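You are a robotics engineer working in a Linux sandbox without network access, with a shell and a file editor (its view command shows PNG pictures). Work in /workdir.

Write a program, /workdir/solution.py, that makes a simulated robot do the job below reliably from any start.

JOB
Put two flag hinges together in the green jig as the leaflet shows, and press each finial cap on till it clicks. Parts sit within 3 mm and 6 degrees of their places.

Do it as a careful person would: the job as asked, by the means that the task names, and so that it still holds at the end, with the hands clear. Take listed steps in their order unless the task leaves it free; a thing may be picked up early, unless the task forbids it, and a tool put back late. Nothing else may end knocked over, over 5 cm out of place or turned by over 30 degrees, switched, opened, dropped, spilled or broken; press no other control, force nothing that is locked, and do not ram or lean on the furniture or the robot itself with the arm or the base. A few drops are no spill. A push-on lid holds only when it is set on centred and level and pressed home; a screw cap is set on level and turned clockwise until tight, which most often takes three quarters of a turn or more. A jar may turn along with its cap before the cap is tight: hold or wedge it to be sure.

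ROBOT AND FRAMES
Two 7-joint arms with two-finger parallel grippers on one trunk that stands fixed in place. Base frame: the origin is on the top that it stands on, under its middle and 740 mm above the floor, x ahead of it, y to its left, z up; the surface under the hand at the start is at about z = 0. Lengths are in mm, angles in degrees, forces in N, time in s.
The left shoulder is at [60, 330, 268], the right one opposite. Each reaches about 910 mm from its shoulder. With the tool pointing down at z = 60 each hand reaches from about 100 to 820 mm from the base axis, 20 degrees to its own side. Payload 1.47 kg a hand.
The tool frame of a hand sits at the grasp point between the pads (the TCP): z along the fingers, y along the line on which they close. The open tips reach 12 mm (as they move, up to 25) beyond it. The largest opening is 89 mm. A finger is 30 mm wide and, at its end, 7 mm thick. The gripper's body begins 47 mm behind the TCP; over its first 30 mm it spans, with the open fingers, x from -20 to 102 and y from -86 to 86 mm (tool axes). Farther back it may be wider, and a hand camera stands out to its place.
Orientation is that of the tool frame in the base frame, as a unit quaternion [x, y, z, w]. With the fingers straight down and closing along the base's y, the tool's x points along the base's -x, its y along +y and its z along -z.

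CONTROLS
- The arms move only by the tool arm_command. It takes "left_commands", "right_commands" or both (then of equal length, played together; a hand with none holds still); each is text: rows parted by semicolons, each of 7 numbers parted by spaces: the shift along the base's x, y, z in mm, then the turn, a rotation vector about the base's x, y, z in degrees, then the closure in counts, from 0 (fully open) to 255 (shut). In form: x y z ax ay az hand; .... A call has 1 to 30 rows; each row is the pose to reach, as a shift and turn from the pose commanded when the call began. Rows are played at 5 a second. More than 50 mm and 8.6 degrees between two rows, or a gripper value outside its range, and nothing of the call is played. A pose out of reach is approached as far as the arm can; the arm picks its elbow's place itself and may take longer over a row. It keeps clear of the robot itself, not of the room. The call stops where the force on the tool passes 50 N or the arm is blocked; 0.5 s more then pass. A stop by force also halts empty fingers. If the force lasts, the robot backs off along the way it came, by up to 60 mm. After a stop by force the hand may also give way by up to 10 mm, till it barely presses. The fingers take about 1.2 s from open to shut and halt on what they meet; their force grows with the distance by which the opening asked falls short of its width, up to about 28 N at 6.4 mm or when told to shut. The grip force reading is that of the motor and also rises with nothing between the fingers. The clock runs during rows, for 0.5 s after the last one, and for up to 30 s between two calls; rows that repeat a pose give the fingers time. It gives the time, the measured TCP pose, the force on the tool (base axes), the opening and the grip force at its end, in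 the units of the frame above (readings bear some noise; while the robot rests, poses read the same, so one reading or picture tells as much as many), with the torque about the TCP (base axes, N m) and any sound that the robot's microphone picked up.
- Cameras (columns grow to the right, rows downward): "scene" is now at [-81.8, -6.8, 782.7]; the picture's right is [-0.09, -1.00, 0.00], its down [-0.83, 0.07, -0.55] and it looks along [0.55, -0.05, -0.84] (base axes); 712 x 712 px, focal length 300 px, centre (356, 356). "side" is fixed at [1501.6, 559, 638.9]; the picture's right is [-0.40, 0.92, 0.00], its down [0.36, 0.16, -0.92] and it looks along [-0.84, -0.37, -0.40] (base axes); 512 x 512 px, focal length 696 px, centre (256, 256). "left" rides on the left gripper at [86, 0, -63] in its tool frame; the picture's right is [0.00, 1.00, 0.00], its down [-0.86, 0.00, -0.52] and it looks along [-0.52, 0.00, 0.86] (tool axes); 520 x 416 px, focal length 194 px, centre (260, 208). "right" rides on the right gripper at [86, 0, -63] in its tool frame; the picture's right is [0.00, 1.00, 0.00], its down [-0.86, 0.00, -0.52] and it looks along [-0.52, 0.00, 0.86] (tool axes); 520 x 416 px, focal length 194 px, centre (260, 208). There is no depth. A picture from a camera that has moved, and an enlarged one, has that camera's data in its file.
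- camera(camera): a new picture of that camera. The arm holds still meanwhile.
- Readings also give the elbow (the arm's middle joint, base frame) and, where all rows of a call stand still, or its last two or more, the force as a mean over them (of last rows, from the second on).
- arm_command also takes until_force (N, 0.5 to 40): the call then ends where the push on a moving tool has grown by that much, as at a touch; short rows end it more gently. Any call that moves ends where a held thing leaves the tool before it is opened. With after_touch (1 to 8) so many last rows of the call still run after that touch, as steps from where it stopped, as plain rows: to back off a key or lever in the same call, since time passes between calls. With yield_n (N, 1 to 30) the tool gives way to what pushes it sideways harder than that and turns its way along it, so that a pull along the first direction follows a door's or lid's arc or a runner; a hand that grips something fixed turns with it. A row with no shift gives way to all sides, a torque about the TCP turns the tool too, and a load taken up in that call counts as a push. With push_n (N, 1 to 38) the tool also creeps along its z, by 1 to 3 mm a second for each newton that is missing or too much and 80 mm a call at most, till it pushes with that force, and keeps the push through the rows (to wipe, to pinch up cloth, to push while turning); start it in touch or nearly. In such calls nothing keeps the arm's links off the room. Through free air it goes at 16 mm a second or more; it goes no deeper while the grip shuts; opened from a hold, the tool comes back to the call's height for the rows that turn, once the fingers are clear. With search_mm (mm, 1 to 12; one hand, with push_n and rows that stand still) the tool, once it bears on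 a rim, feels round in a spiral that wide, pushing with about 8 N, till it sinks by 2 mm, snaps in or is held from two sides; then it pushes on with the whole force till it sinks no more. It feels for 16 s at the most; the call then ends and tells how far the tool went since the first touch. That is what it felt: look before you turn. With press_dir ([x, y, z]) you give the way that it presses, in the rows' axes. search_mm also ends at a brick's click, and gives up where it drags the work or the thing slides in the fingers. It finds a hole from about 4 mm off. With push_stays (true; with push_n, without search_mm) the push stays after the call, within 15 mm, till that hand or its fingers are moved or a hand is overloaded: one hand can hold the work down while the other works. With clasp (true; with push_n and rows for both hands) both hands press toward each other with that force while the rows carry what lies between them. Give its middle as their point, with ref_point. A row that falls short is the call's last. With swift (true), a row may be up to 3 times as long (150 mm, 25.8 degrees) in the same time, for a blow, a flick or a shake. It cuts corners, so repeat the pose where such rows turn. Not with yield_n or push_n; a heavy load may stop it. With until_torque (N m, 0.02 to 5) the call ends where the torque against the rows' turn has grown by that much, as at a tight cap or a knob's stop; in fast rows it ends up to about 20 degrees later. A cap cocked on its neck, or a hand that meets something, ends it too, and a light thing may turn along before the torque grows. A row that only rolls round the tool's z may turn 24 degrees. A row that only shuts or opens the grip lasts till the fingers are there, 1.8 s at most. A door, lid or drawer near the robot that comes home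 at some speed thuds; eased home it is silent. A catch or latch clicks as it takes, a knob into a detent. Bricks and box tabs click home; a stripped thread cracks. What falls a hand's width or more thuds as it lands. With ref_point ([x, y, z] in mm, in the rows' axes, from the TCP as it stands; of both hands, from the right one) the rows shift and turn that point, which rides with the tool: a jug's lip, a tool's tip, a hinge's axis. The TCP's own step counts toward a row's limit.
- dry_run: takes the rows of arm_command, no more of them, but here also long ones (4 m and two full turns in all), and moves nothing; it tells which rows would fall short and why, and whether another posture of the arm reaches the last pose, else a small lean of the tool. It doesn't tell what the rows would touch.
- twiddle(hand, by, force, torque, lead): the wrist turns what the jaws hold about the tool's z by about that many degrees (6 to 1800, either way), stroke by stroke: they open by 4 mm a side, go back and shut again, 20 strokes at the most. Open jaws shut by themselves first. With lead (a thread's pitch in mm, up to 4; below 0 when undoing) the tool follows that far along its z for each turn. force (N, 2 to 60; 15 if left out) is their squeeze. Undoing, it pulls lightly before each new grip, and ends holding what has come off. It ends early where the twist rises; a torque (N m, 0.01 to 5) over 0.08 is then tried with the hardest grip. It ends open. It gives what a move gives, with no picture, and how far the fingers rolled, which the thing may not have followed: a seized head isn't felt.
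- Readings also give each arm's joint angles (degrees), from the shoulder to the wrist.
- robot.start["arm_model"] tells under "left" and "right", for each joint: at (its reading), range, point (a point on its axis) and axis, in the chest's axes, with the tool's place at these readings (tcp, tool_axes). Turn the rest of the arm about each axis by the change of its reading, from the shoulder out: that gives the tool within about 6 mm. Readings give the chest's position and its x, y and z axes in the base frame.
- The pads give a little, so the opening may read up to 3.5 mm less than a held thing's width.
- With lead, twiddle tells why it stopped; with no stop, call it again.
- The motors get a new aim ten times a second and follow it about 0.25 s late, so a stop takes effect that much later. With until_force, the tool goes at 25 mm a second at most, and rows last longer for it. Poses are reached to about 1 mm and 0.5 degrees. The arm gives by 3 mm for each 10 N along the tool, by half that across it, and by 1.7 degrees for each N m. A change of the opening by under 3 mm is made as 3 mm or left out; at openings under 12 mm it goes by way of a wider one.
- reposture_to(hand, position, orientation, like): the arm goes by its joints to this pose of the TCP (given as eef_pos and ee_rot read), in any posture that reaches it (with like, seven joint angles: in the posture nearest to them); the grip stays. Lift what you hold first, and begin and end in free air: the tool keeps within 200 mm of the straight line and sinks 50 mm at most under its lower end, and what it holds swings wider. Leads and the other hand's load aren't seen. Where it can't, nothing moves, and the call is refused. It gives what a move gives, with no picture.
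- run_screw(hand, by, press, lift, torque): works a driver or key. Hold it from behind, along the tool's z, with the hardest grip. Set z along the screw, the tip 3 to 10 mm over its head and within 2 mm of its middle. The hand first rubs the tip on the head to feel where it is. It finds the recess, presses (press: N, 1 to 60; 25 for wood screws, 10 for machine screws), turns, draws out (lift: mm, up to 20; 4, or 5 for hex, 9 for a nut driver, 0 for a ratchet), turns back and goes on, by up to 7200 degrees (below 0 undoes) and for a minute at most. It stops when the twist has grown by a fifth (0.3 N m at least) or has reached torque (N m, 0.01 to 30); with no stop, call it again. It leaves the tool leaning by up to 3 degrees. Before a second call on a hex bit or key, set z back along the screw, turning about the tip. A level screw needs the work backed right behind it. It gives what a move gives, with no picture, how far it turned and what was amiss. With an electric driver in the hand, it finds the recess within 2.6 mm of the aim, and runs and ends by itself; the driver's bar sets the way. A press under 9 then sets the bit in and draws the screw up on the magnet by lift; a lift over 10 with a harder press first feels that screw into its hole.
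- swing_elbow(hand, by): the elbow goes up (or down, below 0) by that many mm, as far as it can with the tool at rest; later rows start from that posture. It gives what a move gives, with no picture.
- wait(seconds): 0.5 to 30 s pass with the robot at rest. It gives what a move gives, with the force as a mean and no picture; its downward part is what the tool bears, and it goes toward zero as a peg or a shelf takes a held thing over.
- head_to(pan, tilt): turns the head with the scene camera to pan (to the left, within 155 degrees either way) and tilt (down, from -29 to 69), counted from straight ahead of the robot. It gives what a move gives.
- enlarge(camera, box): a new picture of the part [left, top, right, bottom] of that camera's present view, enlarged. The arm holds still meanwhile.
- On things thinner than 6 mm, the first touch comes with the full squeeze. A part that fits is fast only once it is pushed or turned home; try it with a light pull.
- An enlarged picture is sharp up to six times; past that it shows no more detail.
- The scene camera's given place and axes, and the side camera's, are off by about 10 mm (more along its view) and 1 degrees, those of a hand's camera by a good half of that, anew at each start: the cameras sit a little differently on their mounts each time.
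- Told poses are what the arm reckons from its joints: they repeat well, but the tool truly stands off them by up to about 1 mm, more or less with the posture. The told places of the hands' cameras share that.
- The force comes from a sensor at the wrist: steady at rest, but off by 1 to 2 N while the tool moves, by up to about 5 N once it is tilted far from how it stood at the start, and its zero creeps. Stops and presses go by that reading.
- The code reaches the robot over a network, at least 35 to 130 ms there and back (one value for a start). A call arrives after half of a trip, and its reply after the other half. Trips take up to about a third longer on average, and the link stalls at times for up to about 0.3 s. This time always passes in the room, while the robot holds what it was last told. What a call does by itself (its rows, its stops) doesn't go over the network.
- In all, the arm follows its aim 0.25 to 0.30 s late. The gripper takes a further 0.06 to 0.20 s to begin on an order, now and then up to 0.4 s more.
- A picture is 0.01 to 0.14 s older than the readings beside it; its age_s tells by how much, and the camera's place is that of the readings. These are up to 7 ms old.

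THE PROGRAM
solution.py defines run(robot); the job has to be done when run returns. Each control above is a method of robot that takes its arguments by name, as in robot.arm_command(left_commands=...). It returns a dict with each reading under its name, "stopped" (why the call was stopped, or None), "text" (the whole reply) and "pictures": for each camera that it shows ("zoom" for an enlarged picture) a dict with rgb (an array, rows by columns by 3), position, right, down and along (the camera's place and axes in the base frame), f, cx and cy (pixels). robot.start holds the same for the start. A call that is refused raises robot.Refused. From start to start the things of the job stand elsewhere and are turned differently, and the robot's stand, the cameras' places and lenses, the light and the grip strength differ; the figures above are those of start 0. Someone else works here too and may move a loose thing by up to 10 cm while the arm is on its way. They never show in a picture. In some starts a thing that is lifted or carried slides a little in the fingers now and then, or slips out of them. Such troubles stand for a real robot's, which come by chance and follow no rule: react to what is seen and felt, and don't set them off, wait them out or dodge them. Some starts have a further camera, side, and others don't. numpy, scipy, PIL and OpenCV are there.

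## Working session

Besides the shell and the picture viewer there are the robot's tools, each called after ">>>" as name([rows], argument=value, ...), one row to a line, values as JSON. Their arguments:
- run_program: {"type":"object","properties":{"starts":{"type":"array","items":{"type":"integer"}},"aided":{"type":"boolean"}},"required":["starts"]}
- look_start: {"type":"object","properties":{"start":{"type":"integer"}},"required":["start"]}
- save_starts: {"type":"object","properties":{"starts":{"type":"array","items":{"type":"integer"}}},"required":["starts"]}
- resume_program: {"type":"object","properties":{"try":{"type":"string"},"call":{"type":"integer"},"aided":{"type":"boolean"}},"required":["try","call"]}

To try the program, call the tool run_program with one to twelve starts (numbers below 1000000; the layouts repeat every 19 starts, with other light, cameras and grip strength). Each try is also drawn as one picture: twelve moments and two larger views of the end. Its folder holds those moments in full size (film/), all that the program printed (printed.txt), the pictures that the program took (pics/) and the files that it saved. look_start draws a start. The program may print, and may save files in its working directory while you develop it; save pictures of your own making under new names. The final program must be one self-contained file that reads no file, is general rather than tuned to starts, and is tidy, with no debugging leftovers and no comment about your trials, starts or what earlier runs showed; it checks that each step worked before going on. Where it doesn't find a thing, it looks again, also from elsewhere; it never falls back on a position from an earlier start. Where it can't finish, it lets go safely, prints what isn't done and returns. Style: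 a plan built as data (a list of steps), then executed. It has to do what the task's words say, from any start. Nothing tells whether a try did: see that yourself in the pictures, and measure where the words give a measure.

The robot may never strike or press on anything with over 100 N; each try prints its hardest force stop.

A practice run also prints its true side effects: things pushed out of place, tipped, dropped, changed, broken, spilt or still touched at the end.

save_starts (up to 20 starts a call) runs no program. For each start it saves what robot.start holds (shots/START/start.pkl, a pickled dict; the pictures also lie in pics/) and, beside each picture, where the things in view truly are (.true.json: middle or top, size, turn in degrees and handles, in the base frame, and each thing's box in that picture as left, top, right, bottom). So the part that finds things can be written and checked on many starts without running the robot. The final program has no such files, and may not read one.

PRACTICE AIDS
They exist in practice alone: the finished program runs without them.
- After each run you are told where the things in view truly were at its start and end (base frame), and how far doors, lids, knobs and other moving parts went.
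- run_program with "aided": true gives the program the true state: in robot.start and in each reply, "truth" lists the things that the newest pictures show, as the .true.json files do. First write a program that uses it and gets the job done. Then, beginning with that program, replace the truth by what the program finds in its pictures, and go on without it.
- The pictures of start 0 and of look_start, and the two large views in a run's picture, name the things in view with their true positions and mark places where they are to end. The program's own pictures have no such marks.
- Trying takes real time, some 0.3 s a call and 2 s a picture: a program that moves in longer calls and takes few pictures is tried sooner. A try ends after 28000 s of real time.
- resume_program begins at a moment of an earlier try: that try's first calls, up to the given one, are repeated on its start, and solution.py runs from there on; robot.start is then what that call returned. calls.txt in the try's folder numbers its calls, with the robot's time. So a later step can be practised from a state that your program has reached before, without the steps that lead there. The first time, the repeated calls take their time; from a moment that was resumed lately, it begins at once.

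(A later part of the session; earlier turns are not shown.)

```bash
cd /workdir && cat src/p5_robot.py src/p6_motion.py
```

```text
# ---------------------------------------------------------------- the robot

WIDEST = 88.9
LINK_RADIUS = 48.0
REFUSED = "the robot refused the move"


class Trouble(Exception):
    """A step did not work out."""


def seen_from(picture, at):
    return {**picture, "position": at[:3, 3], "right": at[:3, 0], "along": at[:3, 2]}


class Chain:
    """The kinematics of one arm, for many postures at a time."""

    def __init__(self, start, side):
        model, origin, axes = start["arm_model"][side], start["chest position"], np.array(start["chest axes"])
        self.zero = np.array(model["at"], float)
        self.points = np.array(model["point"]) @ axes + origin
        self.axes = unit(np.array(model["axis"]) @ axes)
        self.crosses = [np.cross(np.eye(3), axis) for axis in self.axes]
        tool_axes = np.array(model["tool_axes"]) @ axes
        self.tool = frame(np.array(model["tcp"]) @ axes + origin, tool_axes[2], tool_axes[0])
        self.shoulder = self.points[1]
        low, high = np.array(model["range"], float).T
        self.low, self.high = low + [10, 10, 10, 43, 10, 10, 14], high - [10, 10, 10, 14, 10, 25, 14]

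    def forward(self, joints):
        """The tool's poses, and a point on each joint's axis and its direction."""
        angles = np.radians(joints - self.zero)[:, :, None, None]
        turned, moved = np.tile(np.eye(3), (len(joints), 1, 1)), np.zeros((len(joints), 3))
        points, axes = [], []
        for j, cross in enumerate(self.crosses):
            points.append(turned @ self.points[j] + moved)
            axes.append(turned @ self.axes[j])
            turned = turned @ (np.eye(3) + np.sin(angles[:, j]) * cross + (1 - np.cos(angles[:, j])) * (cross @ cross))
            moved = points[-1] - turned @ self.points[j]
        poses = np.tile(np.eye(4), (len(joints), 1, 1))
        poses[:, :3, :3], poses[:, :3, 3] = turned, moved
        return poses @ self.tool, np.stack(points, 1), np.stack(axes, 1)

    def solve(self, poses, seeds, stiff=2):
        """Postures near the seeds for these poses, and which of them get there; the stiff joint hardly turns."""
        joints = np.array(seeds, float)
        ease = np.where(np.arange(7) == stiff, 0.1, 1.0)
        open_ = np.arange(len(joints))
        for _ in range(40):
            at, points, axes = self.forward(joints[open_])
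            spin = Rotation.from_matrix(poses[open_, :3, :3] @ at[:, :3, :3].transpose(0, 2, 1)).as_rotvec()
            error = np.hstack([(poses[open_, :3, 3] - at[:, :3, 3]) / 300, spin])
            slopes = np.concatenate([np.cross(axes, at[:, None, :3, 3] - points) / 300, axes], 2) * ease[:, None]
            system = slopes.transpose(0, 2, 1) @ slopes + 1e-3 * np.eye(6)
            step = np.degrees(slopes @ np.linalg.solve(system, error[..., None]))[..., 0] * ease
            moved = joints[open_] + step * 20 / np.maximum(np.abs(step).max(1, keepdims=True), 20)
            moved[:, 6] = (moved[:, 6] + 180) % 360 - 180
            moved[:, :6] = np.clip(moved[:, :6], self.low[:6], self.high[:6])
            joints[open_] = moved
            open_ = open_[np.abs(error).max(1) > 1e-3]
            if not len(open_):
                break
        reached = (joints[:, 6] > self.low[6]) & (joints[:, 6] < self.high[6])
        reached[open_] = False
        return joints, reached

    def seeds(self, poses, swing=0.0):
        """Postures that face these poses with the elbow up, swung aside by some degrees."""
        seeds = np.tile([0, 0, swing, 110, 0, 70, 0.0], (len(poses), 1))
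        seeds[:, 0] = heading((poses[:, :3, 3] - self.shoulder).T) * self.axes[0, 2] - swing
        return seeds

    def spine(self, joints):
        """Points along the middle of the links' housings, from the shoulder to the flange."""
        tool, points, axes = self.forward(joints)
        _, shoulder, upper, elbow, _, wrist, _ = points.transpose(1, 0, 2)
        across = axes.transpose(1, 0, 2) * self.axes[0, 2]
        up, back = unit(upper - shoulder), -tool[:, :3, 2]
        fore = axes[:, 4] * np.sign(((elbow - wrist) * axes[:, 4]).sum(1, keepdims=True))
        return np.array([
            shoulder + 70 * across[1], shoulder + 70 * across[1] + 120 * up, shoulder + 160 * up, shoulder + 270 * up,
            elbow + 15 * across[3], elbow - 75 * across[3], wrist + 260 * fore - 70 * across[3], wrist + 235 * fore,
            wrist + 110 * fore, wrist + 65 * fore + 38 * across[5], wrist + 38 * across[5], wrist - 22 * across[5],
            tool[:, :3, 3] + 250 * back, tool[:, :3, 3] + 170 * back])


class Arm:
    """One arm with its gripper and camera."""

    def __init__(self, rig, side):
        self.rig, self.side = rig, side
        self.chain = Chain(rig.robot.start, side)
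        self.first_picture = rig.robot.start["pictures"][side]
        self.camera = inverse(self.at) @ View(self.first_picture, Mount()).told
        self.mount = Mount(carry(inverse(self.camera), 8 * Z))
        self.aim, self.closure = self.at, 0     # what it was last told
        self.load, self.grip = None, None       # the part in its fingers, in the tool frame, and how it took it

    def reading(self, name):
        return np.array(self.rig.readings[f"{self.side}_{name}"], float)

    @property
    def at(self):
        return pose(self.reading("eef_pos"), Rotation.from_quat(self.reading("ee_rot")).as_matrix())

    @property
    def joints(self):
        return self.reading("joint angles")

    @property
    def gap(self):
        return float(self.reading("finger_gap"))

    def spans(self, width):
        return max(width - 4.5, 1.4) < self.gap < width + 2.5

    def holds(self):
        return self.load is not None and self.gap > max(1.4, 0.4 * self.grip.pinch.width)

    def body(self):
        """The arm as it stands, from the shoulder out to the fingers."""
        spine, links = self.chain.spine(self.joints[None])[:, 0], Shape(1).tube(66, -100, 56, at=pose(self.chain.shoulder))
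        for a, b in zip(spine, spine[1:]):
            beyond = 0.6 * LINK_RADIUS * unit(b - a)
            links.rod(a - beyond, b + beyond, LINK_RADIUS)
        return [obstacle(links), obstacle(gripper_shape(round(self.gap)), self.at),
                *(obstacle(FINGER, self.at @ at) for at in finger_frames(self.gap))]

    def note_aim(self, target, strayed):
        there = distance(self.at, target) < 2.5 and np.linalg.norm(rotation_vector(self.at, target)) < 1.5
        self.aim = target if there and not strayed else self.at

    def play(self, poses, **options):
        """Moves through the poses; tells why it stopped early, if it did."""
        for first in range(0, len(poses), 30):
            some = poses[first:first + 30]
            rows = [(*(p[:3, 3] - self.aim[:3, 3]), *rotation_vector(self.aim, p)) for p in some]
            text = "; ".join(" ".join(f"{v:.2f}" for v in row) + f" {self.closure}" for row in rows)
            stopped = self.rig.call("arm_command", **{f"{self.side}_commands": text}, **options)
            self.note_aim(some[-1], stopped or "push_n" in options)
            if stopped:
                return stopped
        return None

    def line(self, target, step=25.0, **options):
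        """Moves straight to a pose, by step mm a row."""
        return self.play(between(self.aim, target, step), **options)

    def bear_on(self, step):
        """Shifts the aim of a hand that leans on something, and so stands off its aim."""
        aim = pose(step) @ self.aim
        stopped = self.play([aim])
        self.aim = self.at if stopped else aim
        return stopped

    def set_gap(self, gap):
        self.closure = int(np.clip(round(255 * (1 - gap / WIDEST)), 0, 255))
        return self.play([self.aim])

    def swing(self, joints, target):
        """Goes by the joints to a pose."""
        stopped = self.rig.call("reposture_to", hand=self.side, position=target[:3, 3].tolist(), like=joints.tolist(),
                                orientation=Rotation.from_matrix(target[:3, :3]).as_quat().tolist())
        self.note_aim(target, stopped)
        return stopped

    def whole_view(self):
        """The camera as it stands now, to tell what it would see."""
        return View(seen_from(self.first_picture, self.at @ self.camera), self.mount, self.rig.bodies())

    def view(self, point=None, radius=None):
        """A picture from the hand's camera: all of it, or enlarged to so many mm round a point."""
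        if point is None:
            picture = self.rig.robot.camera(camera=self.side)["pictures"][self.side]
        else:
            whole = self.whole_view()
            half = whole.size / 2 * np.clip(2 * radius * whole.scale(point) / whole.size[1], 1 / 6, 1)
            middle = np.clip(whole.project(point), half, whole.size - half)
            box = np.round([*(middle - half), *(middle + half)]).astype(int).tolist()
            picture = self.rig.robot.enlarge(camera=self.side, box=box)["pictures"]["zoom"]
        return View(picture, self.mount, self.rig.bodies())

    def in_hand(self, view, robot_parts):
        """The same view in the tool's frame."""
        return View(seen_from(view.picture, self.camera), self.mount, robot_parts)


class Rig:
    """The robot, with its latest readings."""

    def __init__(self, robot):
        self.robot = robot
        self.readings = dict(robot.start)
        self.clicks = 0         # how many it has heard
        self.arms = [Arm(self, "left"), Arm(self, "right")]

    def call(self, control, **arguments):
        try:
            self.readings.update(getattr(self.robot, control)(**arguments))
        except self.robot.Refused:
            return REFUSED
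        self.clicks += bool(re.search("heard:.*(snap|click)", self.readings["text"]))
        return self.readings["stopped"]

    def other(self, arm):
        return self.arms[arm is self.arms[0]]

    def bodies(self):
        return [*TRUNK, *self.arms[0].body(), *self.arms[1].body()]


# ---------------------------------------------------------------- moving clear of things

SPARE = 22.0            # the room that a hand keeps on its way through the air
HIGH = 500.0            # a TCP height from which a hand overlooks all that stands on the table


@lru_cache(maxsize=64)
def hand_cloud(gap):
    return Cloud(*hand_points(gap))


def hand_points(gap):
    fingers = np.concatenate([carry(at, FINGER.skin(5)) for at in finger_frames(gap)])
    return (fingers, 0.0), (gripper_shape(gap).skin(10), 4.0), (BRACKET.skin(7), 2.0)


class Mover:
    """Finds postures and ways that keep an arm clear of the things on the bench, and goes them."""

    def __init__(self, rig, bench):
        self.rig, self.bench = rig, bench
        self.working = list(rig.arms)                           # the arms that are not parked
        self.parked = {arm: arm.body() for arm in rig.arms}     # each arm where it rests
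        self.balked = None                                      # the arm whose last way was cut short
        self.random = np.random.default_rng(0)
        swept = Shape(1).tube(118, -55, 60).tube(70, -110, 0)   # by a shoulder as it turns
        self.shoulders = {arm: obstacle(swept, pose(arm.chain.shoulder)) for arm in rig.arms}

    def obstacles(self, arm):
        """All that is in this arm's way while the other one is parked."""
        return [*TRUNK, HEAD, *self.parked[self.rig.other(arm)], *self.bench.things]

    def hand_room(self, arm, cloud, poses, enough):
        return cloud.room(np.asarray(poses), [self.shoulders[arm], *self.obstacles(arm)], enough)

    def link_room(self, arm, joints):
        """The room round beads all along the arm, for each posture."""
        spine = arm.chain.spine(joints)
        beads = np.concatenate([spine[:1], *(spine[:-1] + np.diff(spine, axis=0) * k / 3 for k in (1, 2, 3))])
        return np.minimum(clearance(beads, self.obstacles(arm), 100), 100).T - LINK_RADIUS

    def postures(self, arm, poses, costs):
        """Those poses that the arm can take, the cheapest first: pose, joints and cost."""
        within = np.linalg.norm(poses[:, :3] @ [0, 0, -247, 1] - arm.chain.shoulder, axis=1) < 720
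        poses, costs = poses[within], costs[within]
        if not len(poses):
            return
        for swings in ((0,), (-45, 45), (-85, 85)):
            every = np.concatenate([poses] * len(swings))
            joints, reached = arm.chain.solve(every, np.concatenate([arm.chain.seeds(poses, s) for s in swings]))
            if not reached.any():
                continue
            every, joints = every[reached], joints[reached]
            room = self.link_room(arm, joints).min(1)
            margin = np.minimum(joints - arm.chain.low, arm.chain.high - joints).min(1)
            total = (np.tile(costs, len(swings))[reached] + np.abs(joints - arm.joints).max(1) / 120
                     + np.abs(joints[:, 2]) / 30 + np.maximum(15 - margin, 0) / 8 + np.maximum(35 - room, 0) / 10)
            for i in np.argsort(total):
                if room[i] > 14:
                    yield every[i], joints[i], total[i]

    def follow(self, arm, poses, joints):
        """The postures for poses near one that the arm takes with these joints; None if one is out of reach."""
        found, reached = arm.chain.solve(np.asarray(poses), np.tile(joints, (len(poses), 1)))
        good = reached.all() and np.abs(found - joints).max() < 60 and self.link_room(arm, found).min() > 10
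        return found if good else None

    def is_clear(self, arm, cloud, stops):
        """Whether the way by the joints through these postures is clear."""
        joints = np.concatenate([np.linspace(a, b, int((np.abs(b - a) / [2, 2, 2, 2, 4, 4, 6]).max()) + 2)
                                 for a, b in zip(stops, stops[1:])])
        room = self.link_room(arm, joints)
        if (room < np.minimum(np.minimum(room[0], room[-1]) - 2, SPARE)).any():
            return False
        poses = arm.chain.forward(joints)[0]
        gone = np.cumsum(np.linalg.norm(np.diff(poses[:, :3, 3], axis=0, prepend=poses[:1, :3, 3]), axis=1))
        room = self.hand_room(arm, cloud, poses, SPARE + 10)
        first, last = (min(0.7 * end, end - 1) for end in room[[0, -1]])
        return (room >= np.minimum(np.minimum(first + 0.1 * gone, last + 0.1 * (gone[-1] - gone)), SPARE)).all()

    def raised(self, arm, joints, height, stiff=2):
        """A posture like this one with the hand at least so high, drawn in where it has to be."""
        at = arm.chain.forward(joints[None])[0][0]
        if at[2, 3] > height - 20:
            return []
        inward = unit((arm.chain.shoulder - at[:3, 3]) * [1, 1, 0])
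        poses = np.array([pose((height - at[2, 3]) * Z + drawn * inward) @ at for drawn in (0, 50, -50, 120, -120)])
        found, reached = arm.chain.solve(poses, np.tile(joints, (len(poses), 1)), stiff)
        return list(found[reached][:1])

    @staticmethod
    def facing(arm, joints):
        return heading(arm.chain.forward(joints[None])[1][0, 5] - arm.chain.shoulder)

    @staticmethod
    def upright(arm, facing, roll):
        """The posture that faces this way with the hand high, drawn in and pointing down."""
        return np.array([np.clip(facing, -160, 160) * arm.chain.axes[0, 2], -34, 0, 111, 0, 103, roll])

    def ways(self, arm, start, goal):
        """Ways from one posture to another, the lowest first."""
        for height in (0, 150, 200, 250, 320, 390, 460):
            up, down = self.raised(arm, start, height), self.raised(arm, goal, height)
            if up or down or not height:
                yield [start, *up, *down, goal]
        for first, last in itertools.product((0, 250, 400), repeat=2):
            up, down = self.raised(arm, start, first), self.raised(arm, goal, last)
            yield [start, *up, *(self.upright(arm, self.facing(arm, q), q[6]) for q in (start, goal)), *down, goal]

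    def detour(self, arm, cloud, start, goal):
        """Grows clear ways out of two postures at random, low ones first, till two join; None if they do not."""
        random, trees = self.random, ([[start]], [[goal]])
        top = arm.chain.forward(np.array([start, goal]))[0][:, 2, 3].max()
        for side, ceiling in zip(itertools.cycle((0, 1)), np.linspace(250, 800, 1500)):
            mine, others = trees[side], trees[1 - side]
            way, other = mine[random.integers(len(mine))], others[random.integers(len(others))]
            step = random.uniform(0, 0.6) * (other[-1] - way[-1]) + random.normal(0, [14, 14, 5, 14, 20, 20, 30])
            joints = np.clip(way[-1] + random.uniform(0.3, 1) * step, arm.chain.low, arm.chain.high)
            at = arm.chain.forward(joints[None])[0]
            if (at[0, 2, 3] < max(ceiling, top) and self.link_room(arm, joints[None]).min() > SPARE
                    and self.hand_room(arm, cloud, at, SPARE + 11)[0] > SPARE + 10
                    and self.is_clear(arm, cloud, [way[-1], joints])):
                count = next(i for i, stop in enumerate(way, 1) if self.is_clear(arm, cloud, [stop, joints]))
                mine.append([*way[:count], joints])
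                other = min(others, key=lambda other: np.abs(other[-1] - joints).max())
                if self.is_clear(arm, cloud, [joints, other[-1]]):
                    return (mine[-1] + other[::-1])[::1 - 2 * side]
        return None

    def hop(self, arm, joints, target=None):
        """Swings to a posture; where the robot refuses that, by shorter swings, or at last gently along a line."""
        target = arm.chain.forward(joints[None])[0][0] if target is None else target
        size = np.abs(joints - arm.joints)
        stopped = REFUSED if size[0] > 80 else arm.swing(joints, target)
        if stopped == REFUSED and size.max() > 16:
            self.hop(arm, (arm.joints + joints) / 2)
            if np.abs(joints - arm.joints).max() < 0.8 * size.max():
                return self.hop(arm, joints, target)
        elif stopped == REFUSED:
            stopped = arm.line(target, until_force=8) or distance(arm.at, target) > 10 and "it fell short"
            log("LINE instead", stopped)
        if stopped:
            raise Trouble(f"the {arm.side} arm stopped on its way: {stopped}")

    def go(self, arm, target, joints):
        """Takes the hand through the air to a pose, in about this posture."""
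        groups = list(hand_points(round(arm.gap)))
        if arm.load:
            groups.append((carry(arm.load.at, arm.load.shape.skin(8)), 0.0))
        cloud = Cloud(*groups)
        usual = () if self.balked is arm else self.ways(arm, arm.joints, joints)
        stops = next((way for way in usual if self.is_clear(arm, cloud, way)), None)
        stops = stops or self.detour(arm, cloud, arm.joints, joints)
        self.balked = arm if stops else None
        if not stops:
            raise Trouble(f"the {arm.side} arm has no clear way")
        for stop in stops[1:-1]:
            self.hop(arm, stop)
        self.hop(arm, joints, target)
        self.balked = None

    def take_posture(self, arm, joints):
        self.go(arm, arm.chain.forward(joints[None])[0][0], joints)

    def roll(self, arm, angle):
        """Turns the last joint alone."""
        if abs(angle - arm.joints[6]) > 10:
            self.take_posture(arm, np.append(arm.joints[:6], angle))

    def rise(self, arm):
        """Lifts a hand over all that may stand on the table, with no turn of the shoulder."""
        for joints in self.raised(arm, arm.joints, HIGH, stiff=0):
            self.take_posture(arm, joints)
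        self.parked[arm] = arm.body()

    def park(self, arm):
        """Rests an arm high up, turned as far to its own side as there is room."""
        if arm not in self.working:
            return
        needed = min(self.link_room(arm, arm.joints[None]).min(), SPARE)
        for facing in np.sign(arm.chain.shoulder[1]) * np.array([100, 75, 50, 30, 10, -10]):
            joints = self.upright(arm, facing, np.clip(arm.joints[6], -90, 90))
            with suppress(Trouble):
                if self.link_room(arm, joints[None]).min() >= needed:
                    self.take_posture(arm, joints)
                    break
        self.working.remove(arm)
        self.parked[arm] = arm.body()

    def travel(self, arm, target, joints):
        """Parks the other arm and takes this one to a pose."""
        self.park(self.rig.other(arm))
        self.working = [arm]
        self.go(arm, target, joints)

    def lookouts(self, arm, point, away, shun):
        """Poses from which the hand's camera sees a point from so far, with what each costs."""
        sights = [(turn(Z, azimuth) @ turn(Y, lean))[:3, 2] for lean, count in ((0, 1), (18, 6), (34, 8), (50, 10))
                  for azimuth in np.arange(count) * 360 / count]
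        poses, costs = [], []
        for sight in sights:
            eye = point + away * sight
            ring = point + 30 * sight + 25 * np.array([X, -X, Y, -Y, 0 * X])
            hidden = np.any([thing.hides(ring, eye) for thing in self.obstacles(arm)], 0).mean()
            stale = sum(angle_between(sight, old - point) < 20 for old in shun)
            for spin in range(0, 360, 45):
                poses.append(frame(eye, -sight, turn(Z, spin)[:3, 0]) @ turn(Y, 8) @ pose(-arm.camera[:3, 3]))
                costs.append(angle_between(sight, Z) / 10 + 12 * hidden + 6 * stale)
        poses, costs = np.array(poses), np.array(costs)
        clear = self.hand_room(arm, hand_cloud(round(arm.gap)), poses, SPARE + 1) > SPARE
        return poses[clear], costs[clear] + 3 * (arm not in self.working)

    def face(self, point, away, shun=(), arms=()):
        """Brings a hand's camera to bear on a point, if it can from elsewhere than the eyes to shun."""
        options = [(cost, arm, target, joints) for arm in arms or self.rig.arms for target, joints, cost in
                   itertools.islice(self.postures(arm, *self.lookouts(arm, point, away, shun)), 2)]
        for _, arm, target, joints in sorted(options, key=lambda option: option[0]):
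            with suppress(Trouble):
                self.travel(arm, target, joints)
                return arm
        raise Trouble("no camera can be brought to bear on the place")
```

```bash
cd /workdir && cat src/p7_looking.py src/p8_planning.py
```

```text
# ---------------------------------------------------------------- looking round

TILE = 180.0            # the radius of one picture when the bench is searched


class Lookout:
    """Takes the cameras round the bench and keeps what is known of it up to date."""

    def __init__(self, mover):
        self.mover, self.rig, self.bench = mover, mover.rig, mover.bench
        self.examined = set()

    def calibrate(self, arm):
        """Learns from its fingers how a hand's camera sits."""
        for roll in (arm.joints[6], 0, 80, -80):
            self.mover.roll(arm, roll)
            views, fingers = [], []
            for gap in (22, WIDEST):
                arm.set_gap(gap)
                for at in finger_frames(arm.gap):
                    views.append(arm.in_hand(arm.view(carry(arm.at @ at, (0, 3, -20)), 36), []))
                    fingers.append(obstacle(FINGER, at))
            if fit_mount(views, fingers) > 0.7:
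                return
            arm.mount.error = np.eye(4)
        raise Trouble(f"the {arm.side} camera does not make out its fingers")

    def all_round(self, arm):
        """Views to all sides from where a hand is."""
        views = []
        for roll in np.copysign(125, arm.joints[6]) * np.array([1, 0, -1]):
            self.mover.roll(arm, roll)
            views.append(arm.view())
        return views

    def note_fixtures(self, views):
        """Adds the fixtures that are not known yet and show in these views; gives the new boards."""
        if self.bench.missing([JIG]):
            jig = self.bench.find_fixture(views, JIG, 250 * X, 650)
            if not jig:
                return []
            self.bench.things.append(jig)
        known = self.bench.all(*BOARDS)
        for kind in self.bench.missing([LEAFLET]) + [PIN_BOARD] * (len(BOARDS) - len(known)):
            self.bench.things += filter(None, [self.bench.find_fixture(views, kind, self.bench.jig.middle, 560)])
        return [board for board in self.bench.all(*BOARDS) if board not in known]

    def find_fixtures(self, views):
        """Finds the fixtures in these views, or else from elsewhere; gives the new boards."""
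        boards = self.note_fixtures(views) if views else []
        for point in ((400, 0, 0), (350, 350, 0), (350, -350, 0), (650, 200, 0), (650, -200, 0)):
            if len(self.bench.all(*FIXTURES)) < len(FIXTURES):
                with suppress(Trouble):
                    views = views[-5:] + [self.mover.face(np.array(point), 560).view()]
                    boards += self.note_fixtures(views)
        return boards

    def views_of(self, point, away, radius, count=2, arms=()):
        """Views of a place from different sides, by one hand."""
        views = []
        for _ in range(count):
            arms = [self.mover.face(point, away, [view.eye for view in views], arms)]
            views.append(arms[0].view(point, radius))
        return views

    def true_up(self, arm):
        """Learns from the jig just where a hand's camera points."""
        jig = self.bench.jig
        views = self.views_of(jig.middle, 420, 160, 3, [arm])
        trial, before = jig.placed(jig.at), arm.mount.error
        fit(views, {trial: ON_TOP_NEARLY}, self.bench.all(LEAFLET), {arm.mount: SWIVEL},
            blurs=(8, 6, 5, 4, 3, 3, 2, 2, 1.5, 1.5, 1, 1))
        if agreement(views, trial, self.bench.all(LEAFLET)) < 0.45:
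            arm.mount.error = before
        else:
            jig.at = level_poses(np.array([[*trial.at[:2, 3], heading(trial.at[:, 0])]]))[0]

    def inspect(self, board):
        views = self.views_of(board.middle, 420, 160)
        self.bench.identify(views, board)
        self.bench.update(views)

    def get_bearings(self):
        """Finds the fixtures before an arm swings, and sets up both cameras."""
        for arm in self.rig.arms:
            self.mover.rise(arm)
        for arm in self.rig.arms:
            self.calibrate(arm)
        boards = self.find_fixtures([view for arm in self.rig.arms for view in self.all_round(arm)])
        if self.bench.missing([JIG]):
            raise Trouble("the green jig is not to be seen")
        for arm in sorted(self.rig.arms, key=lambda arm: -np.linalg.norm(arm.chain.shoulder - self.bench.jig.middle)):
            with suppress(Trouble):
                self.true_up(arm)
        for board in boards:
            with suppress(Trouble):
                self.inspect(board)

    def overlooks(self, arm, point):
        """Whether a hand's camera has a good view of the bench round a point."""
        whole = arm.whole_view()
        around = point + grid((-110, 0, 110), (-110, 0, 110), (0,))
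        return angle_between(whole.eye - point, Z) < 36 and whole.sees(around, self.bench.all(LEAFLET)).all()

    def comb(self, stations, kinds, away):
        """Looks at each station from two sides till no part of these kinds is missing."""
        pending = [(station, []) for station in stations]
        while pending and self.lacks(kinds):
            first, earlier = pending[0]
            try:
                arm = self.mover.face(first, away, [view.eye for view in earlier])
            except Trouble:
                pending.pop(0)
                continue
            eye = arm.whole_view().eye
            for station, views in pending[:8]:
                fresh = all(angle_between(view.eye - station, eye - station) > 15 for view in views)
                if self.bench.missing(kinds) and (station is first or fresh and self.overlooks(arm, station)):
                    views.append(arm.view(station, TILE))
                    if len(views) == 2:
                        self.bench.update(views)
            pending = [entry for entry in pending if len(entry[1]) < 2]

    def take_stock(self, kinds, middle):
        """Makes sure of where the parts of these kinds are; searches outward from a point for those that are missing."""
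        if len(self.bench.all(*BOARDS)) < len(BOARDS):
            for board in self.find_fixtures([]):
                self.inspect(board)
        jig = self.bench.jig
        for centre, counts, away in ((middle, (5, 3), 470), (jig.middle, (6, 4), 380), (jig.middle, (7, 5), 470)):
            ticks = (205 * (np.arange(count) - (count - 1) / 2) for count in counts)
            stations = centre * [1, 1, 0] + grid(*ticks, (10,)) @ jig.at[:3, :3].T
            self.comb(sorted(stations, key=lambda station: np.linalg.norm(station - middle)), kinds, away)

    def examine(self, part):
        """Takes a close look at a part and at what is round it."""
        self.examined.add(part)
        with suppress(Trouble):
            self.bench.update(self.views_of(part.middle, 290, 125), part)
        log("examined", desc(part), part in self.bench.things)

    def lacks(self, kinds):
        """Whether a part of these kinds is missing, once those that were not made out well have had a close look."""
        for _ in range(12):
            doubtful = [part for part in self.bench.loose(*PARTS) if part not in self.examined
                        and (0 < part.score < 2 * PART_SEEN or part.kind is CAP or part.at[2, 2] < 0.999)]
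            if doubtful and not self.bench.missing(kinds):
                self.examine(max(doubtful, key=lambda part: part.shape.radius))
        return bool(self.bench.missing(kinds))


# ---------------------------------------------------------------- choosing grips and routes

MOST_TILT = 62.0        # of the tool from straight down
STAND_OFF = 100.0       # how far back along the tool a hand begins and ends its work on a part
ENTRY = 12.0            # how far over its goal a part begins to go straight down
SIGHTING = 45.0         # how far back from there the hand looks at the goal
SPINS = np.array([turn(Z, angle) for angle in range(0, 360, 15)])


@dataclass(eq=False)
class Pinch:
    """Two opposite sides of a part that the pads can bear on, in a frame whose y axis joins them."""
    at: np.ndarray
    width: float
    sides: tuple            # for each pad, the points (x, z) that it should cover
    least: float            # the share of them that gives a hold
    cost: float = 0.0
    walls: tuple = ()       # planes (normal, height) in the part's frame that the fingers must stay over
    skim: float = 1.0       # how far the fingers stay over what the part lies on
    sure: bool = True       # it holds the part truly enough for a seat


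@dataclass(eq=False)
class Grip:
    at: np.ndarray          # the tool in the part's frame
    pinch: Pinch
    opening: float
    cost: float = 0.0
    skims: bool = False     # the fingertips have to feel for the top under the part


@dataclass
class Stance:
    at: np.ndarray
    joints: np.ndarray
    cost: float


@dataclass
class Goal:
    """Where a part is to go: any of some poses, which differ by a turn about the vertical."""
    poses: np.ndarray
    floor: float            # the fingers stay over this height
    depth: float = 0.0      # how far the part slides down a pin or into a socket

    def nearest(self, at):
        return self.poses[np.argmax(self.poses[:, :3, :3].reshape(-1, 9) @ at[:3, :3].ravel())]


@dataclass
class Transfer:
    arm: Arm
    part: Thing
    grip: Grip
    pick: Stance
    put: Stance
    goal: Goal
    cost: float

    @property
    def end(self):
        return self.put.at @ inverse(self.grip.at)


def across(width, z0, z1, least, **more):
    return Pinch(np.eye(4), width, (grid((0,), np.linspace(z0, z1, 12)),) * 2, least, **more)


def end_to_end(slope):
    """From a leaf's barrel to the end of its flag, at the slope at which it may lie."""
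    drop, length = 56 * np.sin(np.radians(slope)), np.arange(-12, 12.1)
    sides = grid((0,), length), grid(drop + np.array([-1, 0, 1]), length)
    return Pinch(turn(Z, slope - 90) @ shift(y=23.4), 64.8, sides, 0.03, 6.0, skim=0.2, sure=False)


def by_flag(middle, cost):
    return Pinch(np.eye(4), 3, (grid(middle + np.arange(-10, 11, 4), np.arange(5, 20, 3)),) * 2, 0.3, cost, ((X, 12),))


def by_ends(kind, points, cost):
    return Pinch(turn(X, 90), kind.height, (points,) * 2, 0.6, cost, sure=False)


PINCHES = {PIN: [across(10, 16, 50, 0.25), across(10, 10, 22, 0.35, cost=4, skim=0.2)],
           LEAF: [by_flag(32, 0), by_flag(54, 3), across(18, 12, 19, 0.6, cost=4), *map(end_to_end, (-7.7, 0, 7.7)),
                  by_ends(LEAF, grid((-7, 7, 14), (-2, 2)), 2)],
           RING: [across(22, -3.5, 3.5, 0.4)],
           WASHER: [across(22, -2, 2, 0.3, skim=0.2)],
           CAP: [across(18, -13.5, -0.5, 0.35), by_ends(CAP, grid((-2, 2), (-2, 2)), 4),
                 across(15, 4, 10, 0.75, cost=5, walls=((Z, 1.5),), sure=False)]}


@lru_cache(maxsize=None)
def holds_of(pinch, side, lean):
    """The tool's pose over a pinch, the shifts of it that give a hold, and what each costs, the best first."""
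    offsets = grid(np.arange(-16, 16.1), np.arange(-18, 6.1, 0.25))
    centre, axes = np.concatenate(pinch.sides).mean(0), turn(Z, side) @ turn(Y, lean)
    covered = []
    for points in pinch.sides:
        x, z = (((points - centre) @ axes[:3:2, :3:2]) + offsets[:, None]).transpose(2, 0, 1)
        covered.append(np.clip(np.minimum(15 - np.abs(x), -1.42 - z) / 1.5, 0, 1).mean(1))
    hold = np.minimum(*covered)
    offsets, hold = offsets[hold >= pinch.least], hold[hold >= pinch.least]
    costs = pinch.cost + 3 * pinch.least / hold + (offsets[:, 0] / 14) ** 2 + np.abs(offsets[:, 1] + 6) / 100
    shifts = np.column_stack([-offsets[:, 0], 0 * hold, -offsets[:, 1] - finger_reach(pinch.width)])
    return pinch.at @ shift(centre[0], 0, centre[1]) @ axes, shifts[np.argsort(costs)], np.sort(costs)


def grips_of(pinch, ends):
    """The grips by a pinch that keep the fingers over the floor (normal, height) at both ends of a transfer."""
    if max(abs(pinch.at[:3, 1] @ normal) for normal, _ in ends) > 0.45:
        return
    tips = np.concatenate([carry(at, solid.corners) for at in finger_frames(pinch.width) for solid in FINGER.solids])
    for side, lean in itertools.product((0, 180), np.arange(0, 360, 7.5)):
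        along = (pinch.at @ turn(Z, side) @ turn(Y, lean))[:3, 2]
        tilts = np.array([angle_between(-along, normal) for normal, _ in ends])
        if tilts.max() > MOST_TILT:
            continue
        tool, shifts, costs = holds_of(pinch, side, lean)
        room = [(carry(tool, tips) @ normal).min() + shifts @ (normal @ tool[:3, :3]) - height
                for normal, height in (*ends, *pinch.walls)]
        allowed = [(room[0] >= pinch.skim + rise) & (np.min(room[1:], 0) >= 0) for rise in (-4, 0, 2.5, 5, 9, 12, 16)]
        for best, (spare, cost) in itertools.product({np.argmax(ok) for ok in allowed if ok.any()}, ((11, 0), (5, 3))):
            cost += costs[best] + (tilts / 15 + (tilts / 30) ** 2).sum()
            yield Grip(tool @ pose(shifts[best]), pinch, max(pinch.width + spare, 12), cost, 0 < room[0][best] < 0.9)


def backed(at, by):
    return at @ shift(z=-by)


def lifted(at, by):
    return shift(z=by) @ at


def way_out(at, depth):
    """From where a part is gripped, so deep on a pin, to where the hand is free to swing."""
    free = lifted(at, depth + 20)
    return [free, backed(free, STAND_OFF - 20)]


def way_in(at, depth):
    """The poses from which a hand looks at the goal, and from which it goes straight down."""
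    entry = lifted(at, depth + ENTRY)
    return [backed(entry, SIGHTING), entry]


def either_way_up(kind, at):
    return [at, at @ turn(X, 180)][:1 + kind.reversible]


def stable_rests(kind):
    """The attitudes in which a part is put down, with its middle over the origin."""
    rests = kind.rests[1:2] if kind in (PIN, CAP) else kind.rests if kind is LEAF else kind.rests[:1]
    return [pose(-Thing(kind, at).middle * [1, 1, 0]) @ at for rest in rests for at in either_way_up(kind, rest)]


@lru_cache(maxsize=64)
def closing_cloud(width, opening):
    return Cloud(hand_points(width)[0], *hand_points(opening))


class Planner:
    """Works out which arm takes a part, how, and by way of which stops."""

    def __init__(self, mover):
        self.mover, self.rig, self.bench = mover, mover.rig, mover.bench
        self.failures = []      # the tool's poses at which gripping or putting down did not work

    def stance(self, arm, part, grip, poses, carrying):
        """The best of these tool poses at which to grip or let go; carrying gives the way of the full hand from it."""
        cloud = closing_cloud(grip.pinch.width, grip.opening)
        with self.bench.supposing(without=[part]):
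            poses = poses[self.mover.hand_room(arm, cloud, poses, 1) > -0.6]
            if not len(poses):
                return None
            near, wide = (self.mover.hand_room(arm, cloud, lifted(poses, by), by) for by in (3, 10))
            costs = 2 * (3 - near) + 0.15 * (10 - wide)
            for failure in self.failures:
                costs += 5 * (np.abs(poses - failure)[:, :3] < [0.2, 0.2, 0.2, 8]).all((1, 2))
            load = Cloud((carry(inverse(grip.at), part.shape.skin(8)), 0.0))
            for at, joints, cost in itertools.islice(self.mover.postures(arm, poses[near > 0.8], costs[near > 0.8]), 5):
                stops = [at, *carrying(at)]
                full = [between(a, b, 12) for a, b in zip(stops, stops[1:])]
                sweep = [*full[0], *full[1], *between(at, backed(at, STAND_OFF), 12)]
                if (self.mover.hand_room(arm, cloud, sweep, 1).min() > 0.5
                        and self.mover.hand_room(arm, load, full[1], 3).min() > 2
                        and self.mover.follow(arm, sweep, joints) is not None):
                    return Stance(at, joints, cost)
        return None

    def putting(self, arm, part, grip, goal):
        return self.stance(arm, part, grip, goal.poses @ grip.at, lambda at: way_in(at, goal.depth)[::-1])

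    def pressing(self, cap):
        """The arm and the stance that put the shut fingertips on a cap's ball, as upright as can be."""
        for tilt in (0, 8, -8, 16, -16, 24):
            grip = Grip(backed(shift(z=CAP.height / 2) @ turn(Y, 180 + tilt), finger_reach(0)), across(0, 0, 0, 0), 0)
            stances = [(arm, self.putting(arm, cap, grip, Goal(cap.at @ SPINS, 0))) for arm in self.rig.arms]
            if any(stance for _, stance in stances):
                return min(stances, key=lambda entry: entry[1].cost if entry[1] else np.inf)
        raise Trouble("no hand can get on top of the cap")

    def picks(self, part, goal):
        """The grips that suit both a part's attitude and the goal's, the best first, and their stances."""
        up, goal_up, depth = part.at[2, :3], goal.poses[0, 2, :3], self.bench.depth_on_pin(part)
        ends = (up, part.lowest - part.at[2, 3]), (goal_up, goal.floor - goal.poses[0, 2, 3])
        spins = SPINS if part.kind.round and abs(up[2]) > 0.99 else SPINS[:1]
        grips = [grip for pinch in PINCHES[part.kind] if pinch.sure or not goal.depth
                 for grip in grips_of(pinch, ends) if len(spins) == 1 or grip.at[1, 1] > 0]

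        @lru_cache(maxsize=None)
        def pick(grip, arm):
            return self.stance(arm, part, grip, part.at @ spins @ grip.at, lambda at: way_out(at, depth))

        return sorted(grips, key=lambda grip: grip.cost), pick

    def arms_for(self, *points):
        return [arm for arm in self.rig.arms
                if all(np.linalg.norm(point - arm.chain.shoulder) < 930 for point in points)]

    def transfer(self, part, goal, picks):
        """The best way to take a part to a goal in one grip, or None."""
        best, (grips, pick_of) = None, picks
        for grip, arm in itertools.product(grips, self.arms_for(part.middle, goal.poses[0, :3, 3])):
            if best and grip.cost > min(best.cost - 2, best.grip.cost + 6):
                break
            pick = pick_of(grip, arm)
            put = pick and self.putting(arm, part, grip, goal)
            if put:
                hidden = part.kind is LEAF and goal.depth > 0 and inverse(grip.at)[0, 3] < -12
                cost = grip.cost + pick.cost + put.cost + 6 * hidden + (arm not in self.mover.working)
                if not best or cost < best.cost:
                    best = Transfer(arm, part, grip, pick, put, goal, cost)
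        return best

    def free_spots(self, part):
        """Places on the table with room to put a part down and take it again, the best first."""
        spots = carry(self.bench.jig.at, grid(np.arange(-420, 421, 30), np.arange(-270, 271, 30), (0,)))
        others = [*self.bench.besides(part), *TRUNK]
        feet = np.concatenate([carry(thing.at, thing.shape.skin(20)) for thing in others])
        table = cv2.convexHull(feet[feet[:, 2] < 3, :2].astype(np.float32))
        beyond = np.array([-cv2.pointPolygonTest(table, tuple(spot[:2]), True) for spot in spots])
        room = np.min([thing.clearance(spots + z * Z) for thing in others for z in (8, 90)], 0)
        reach = np.abs([np.linalg.norm((spots - arm.chain.shoulder)[:, :2], axis=1) - 450 for arm in self.rig.arms])
        way = sum(np.linalg.norm(spots - thing.middle, axis=1) for thing in (part, self.bench.jig))
        costs = (np.maximum(130 - room, 0) / 15 + np.maximum(beyond, 0) / 12 + reach.min(0) / 100
                 + np.minimum(reach.max(0), 300) / 150 + way / 300)
        spots = spots[np.argsort(costs)][room[np.argsort(costs)] > 55]
        for _ in range(6):
            if len(spots):
                yield spots[0]
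                spots = spots[np.linalg.norm(spots - spots[0], axis=1) > 110]

    def stops(self, part):
        """Transfers that set a part down on free spots."""
        for rest in stable_rests(part.kind):
            picks = self.picks(part, Goal(rest[None], 0.2))
            headings = [SPINS] if part.kind.round and abs(rest[2, 2]) > 0.99 else [SPINS[i::12] for i in (0, 6, 3, 9)]
            for spot, spins in itertools.product(self.free_spots(part), headings):
                transfer = self.transfer(part, Goal(pose(spot) @ spins @ rest, 0.2), picks)
                if transfer:
                    yield transfer

    def route(self, part, goal, hops):
        """The first of so many transfers that take a part to its goal, with the cost of them all; or None."""
        if hops == 1:
            goals = [replace(goal, poses=poses) for poses in either_way_up(part.kind, goal.poses)]
            transfers = filter(None, [self.transfer(part, one, self.picks(part, one)) for one in goals])
            return min(transfers, key=lambda transfer: transfer.cost, default=None)
        for first in itertools.islice(self.stops(part), 12):
            moved = part.placed(squared_up(part.placed(first.end), 1))
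            with self.bench.supposing(without=[part], also=[moved]):
                rest = self.route(moved, goal, hops - 1)
            if rest:
                return replace(first, cost=first.cost + rest.cost)
        return None
```

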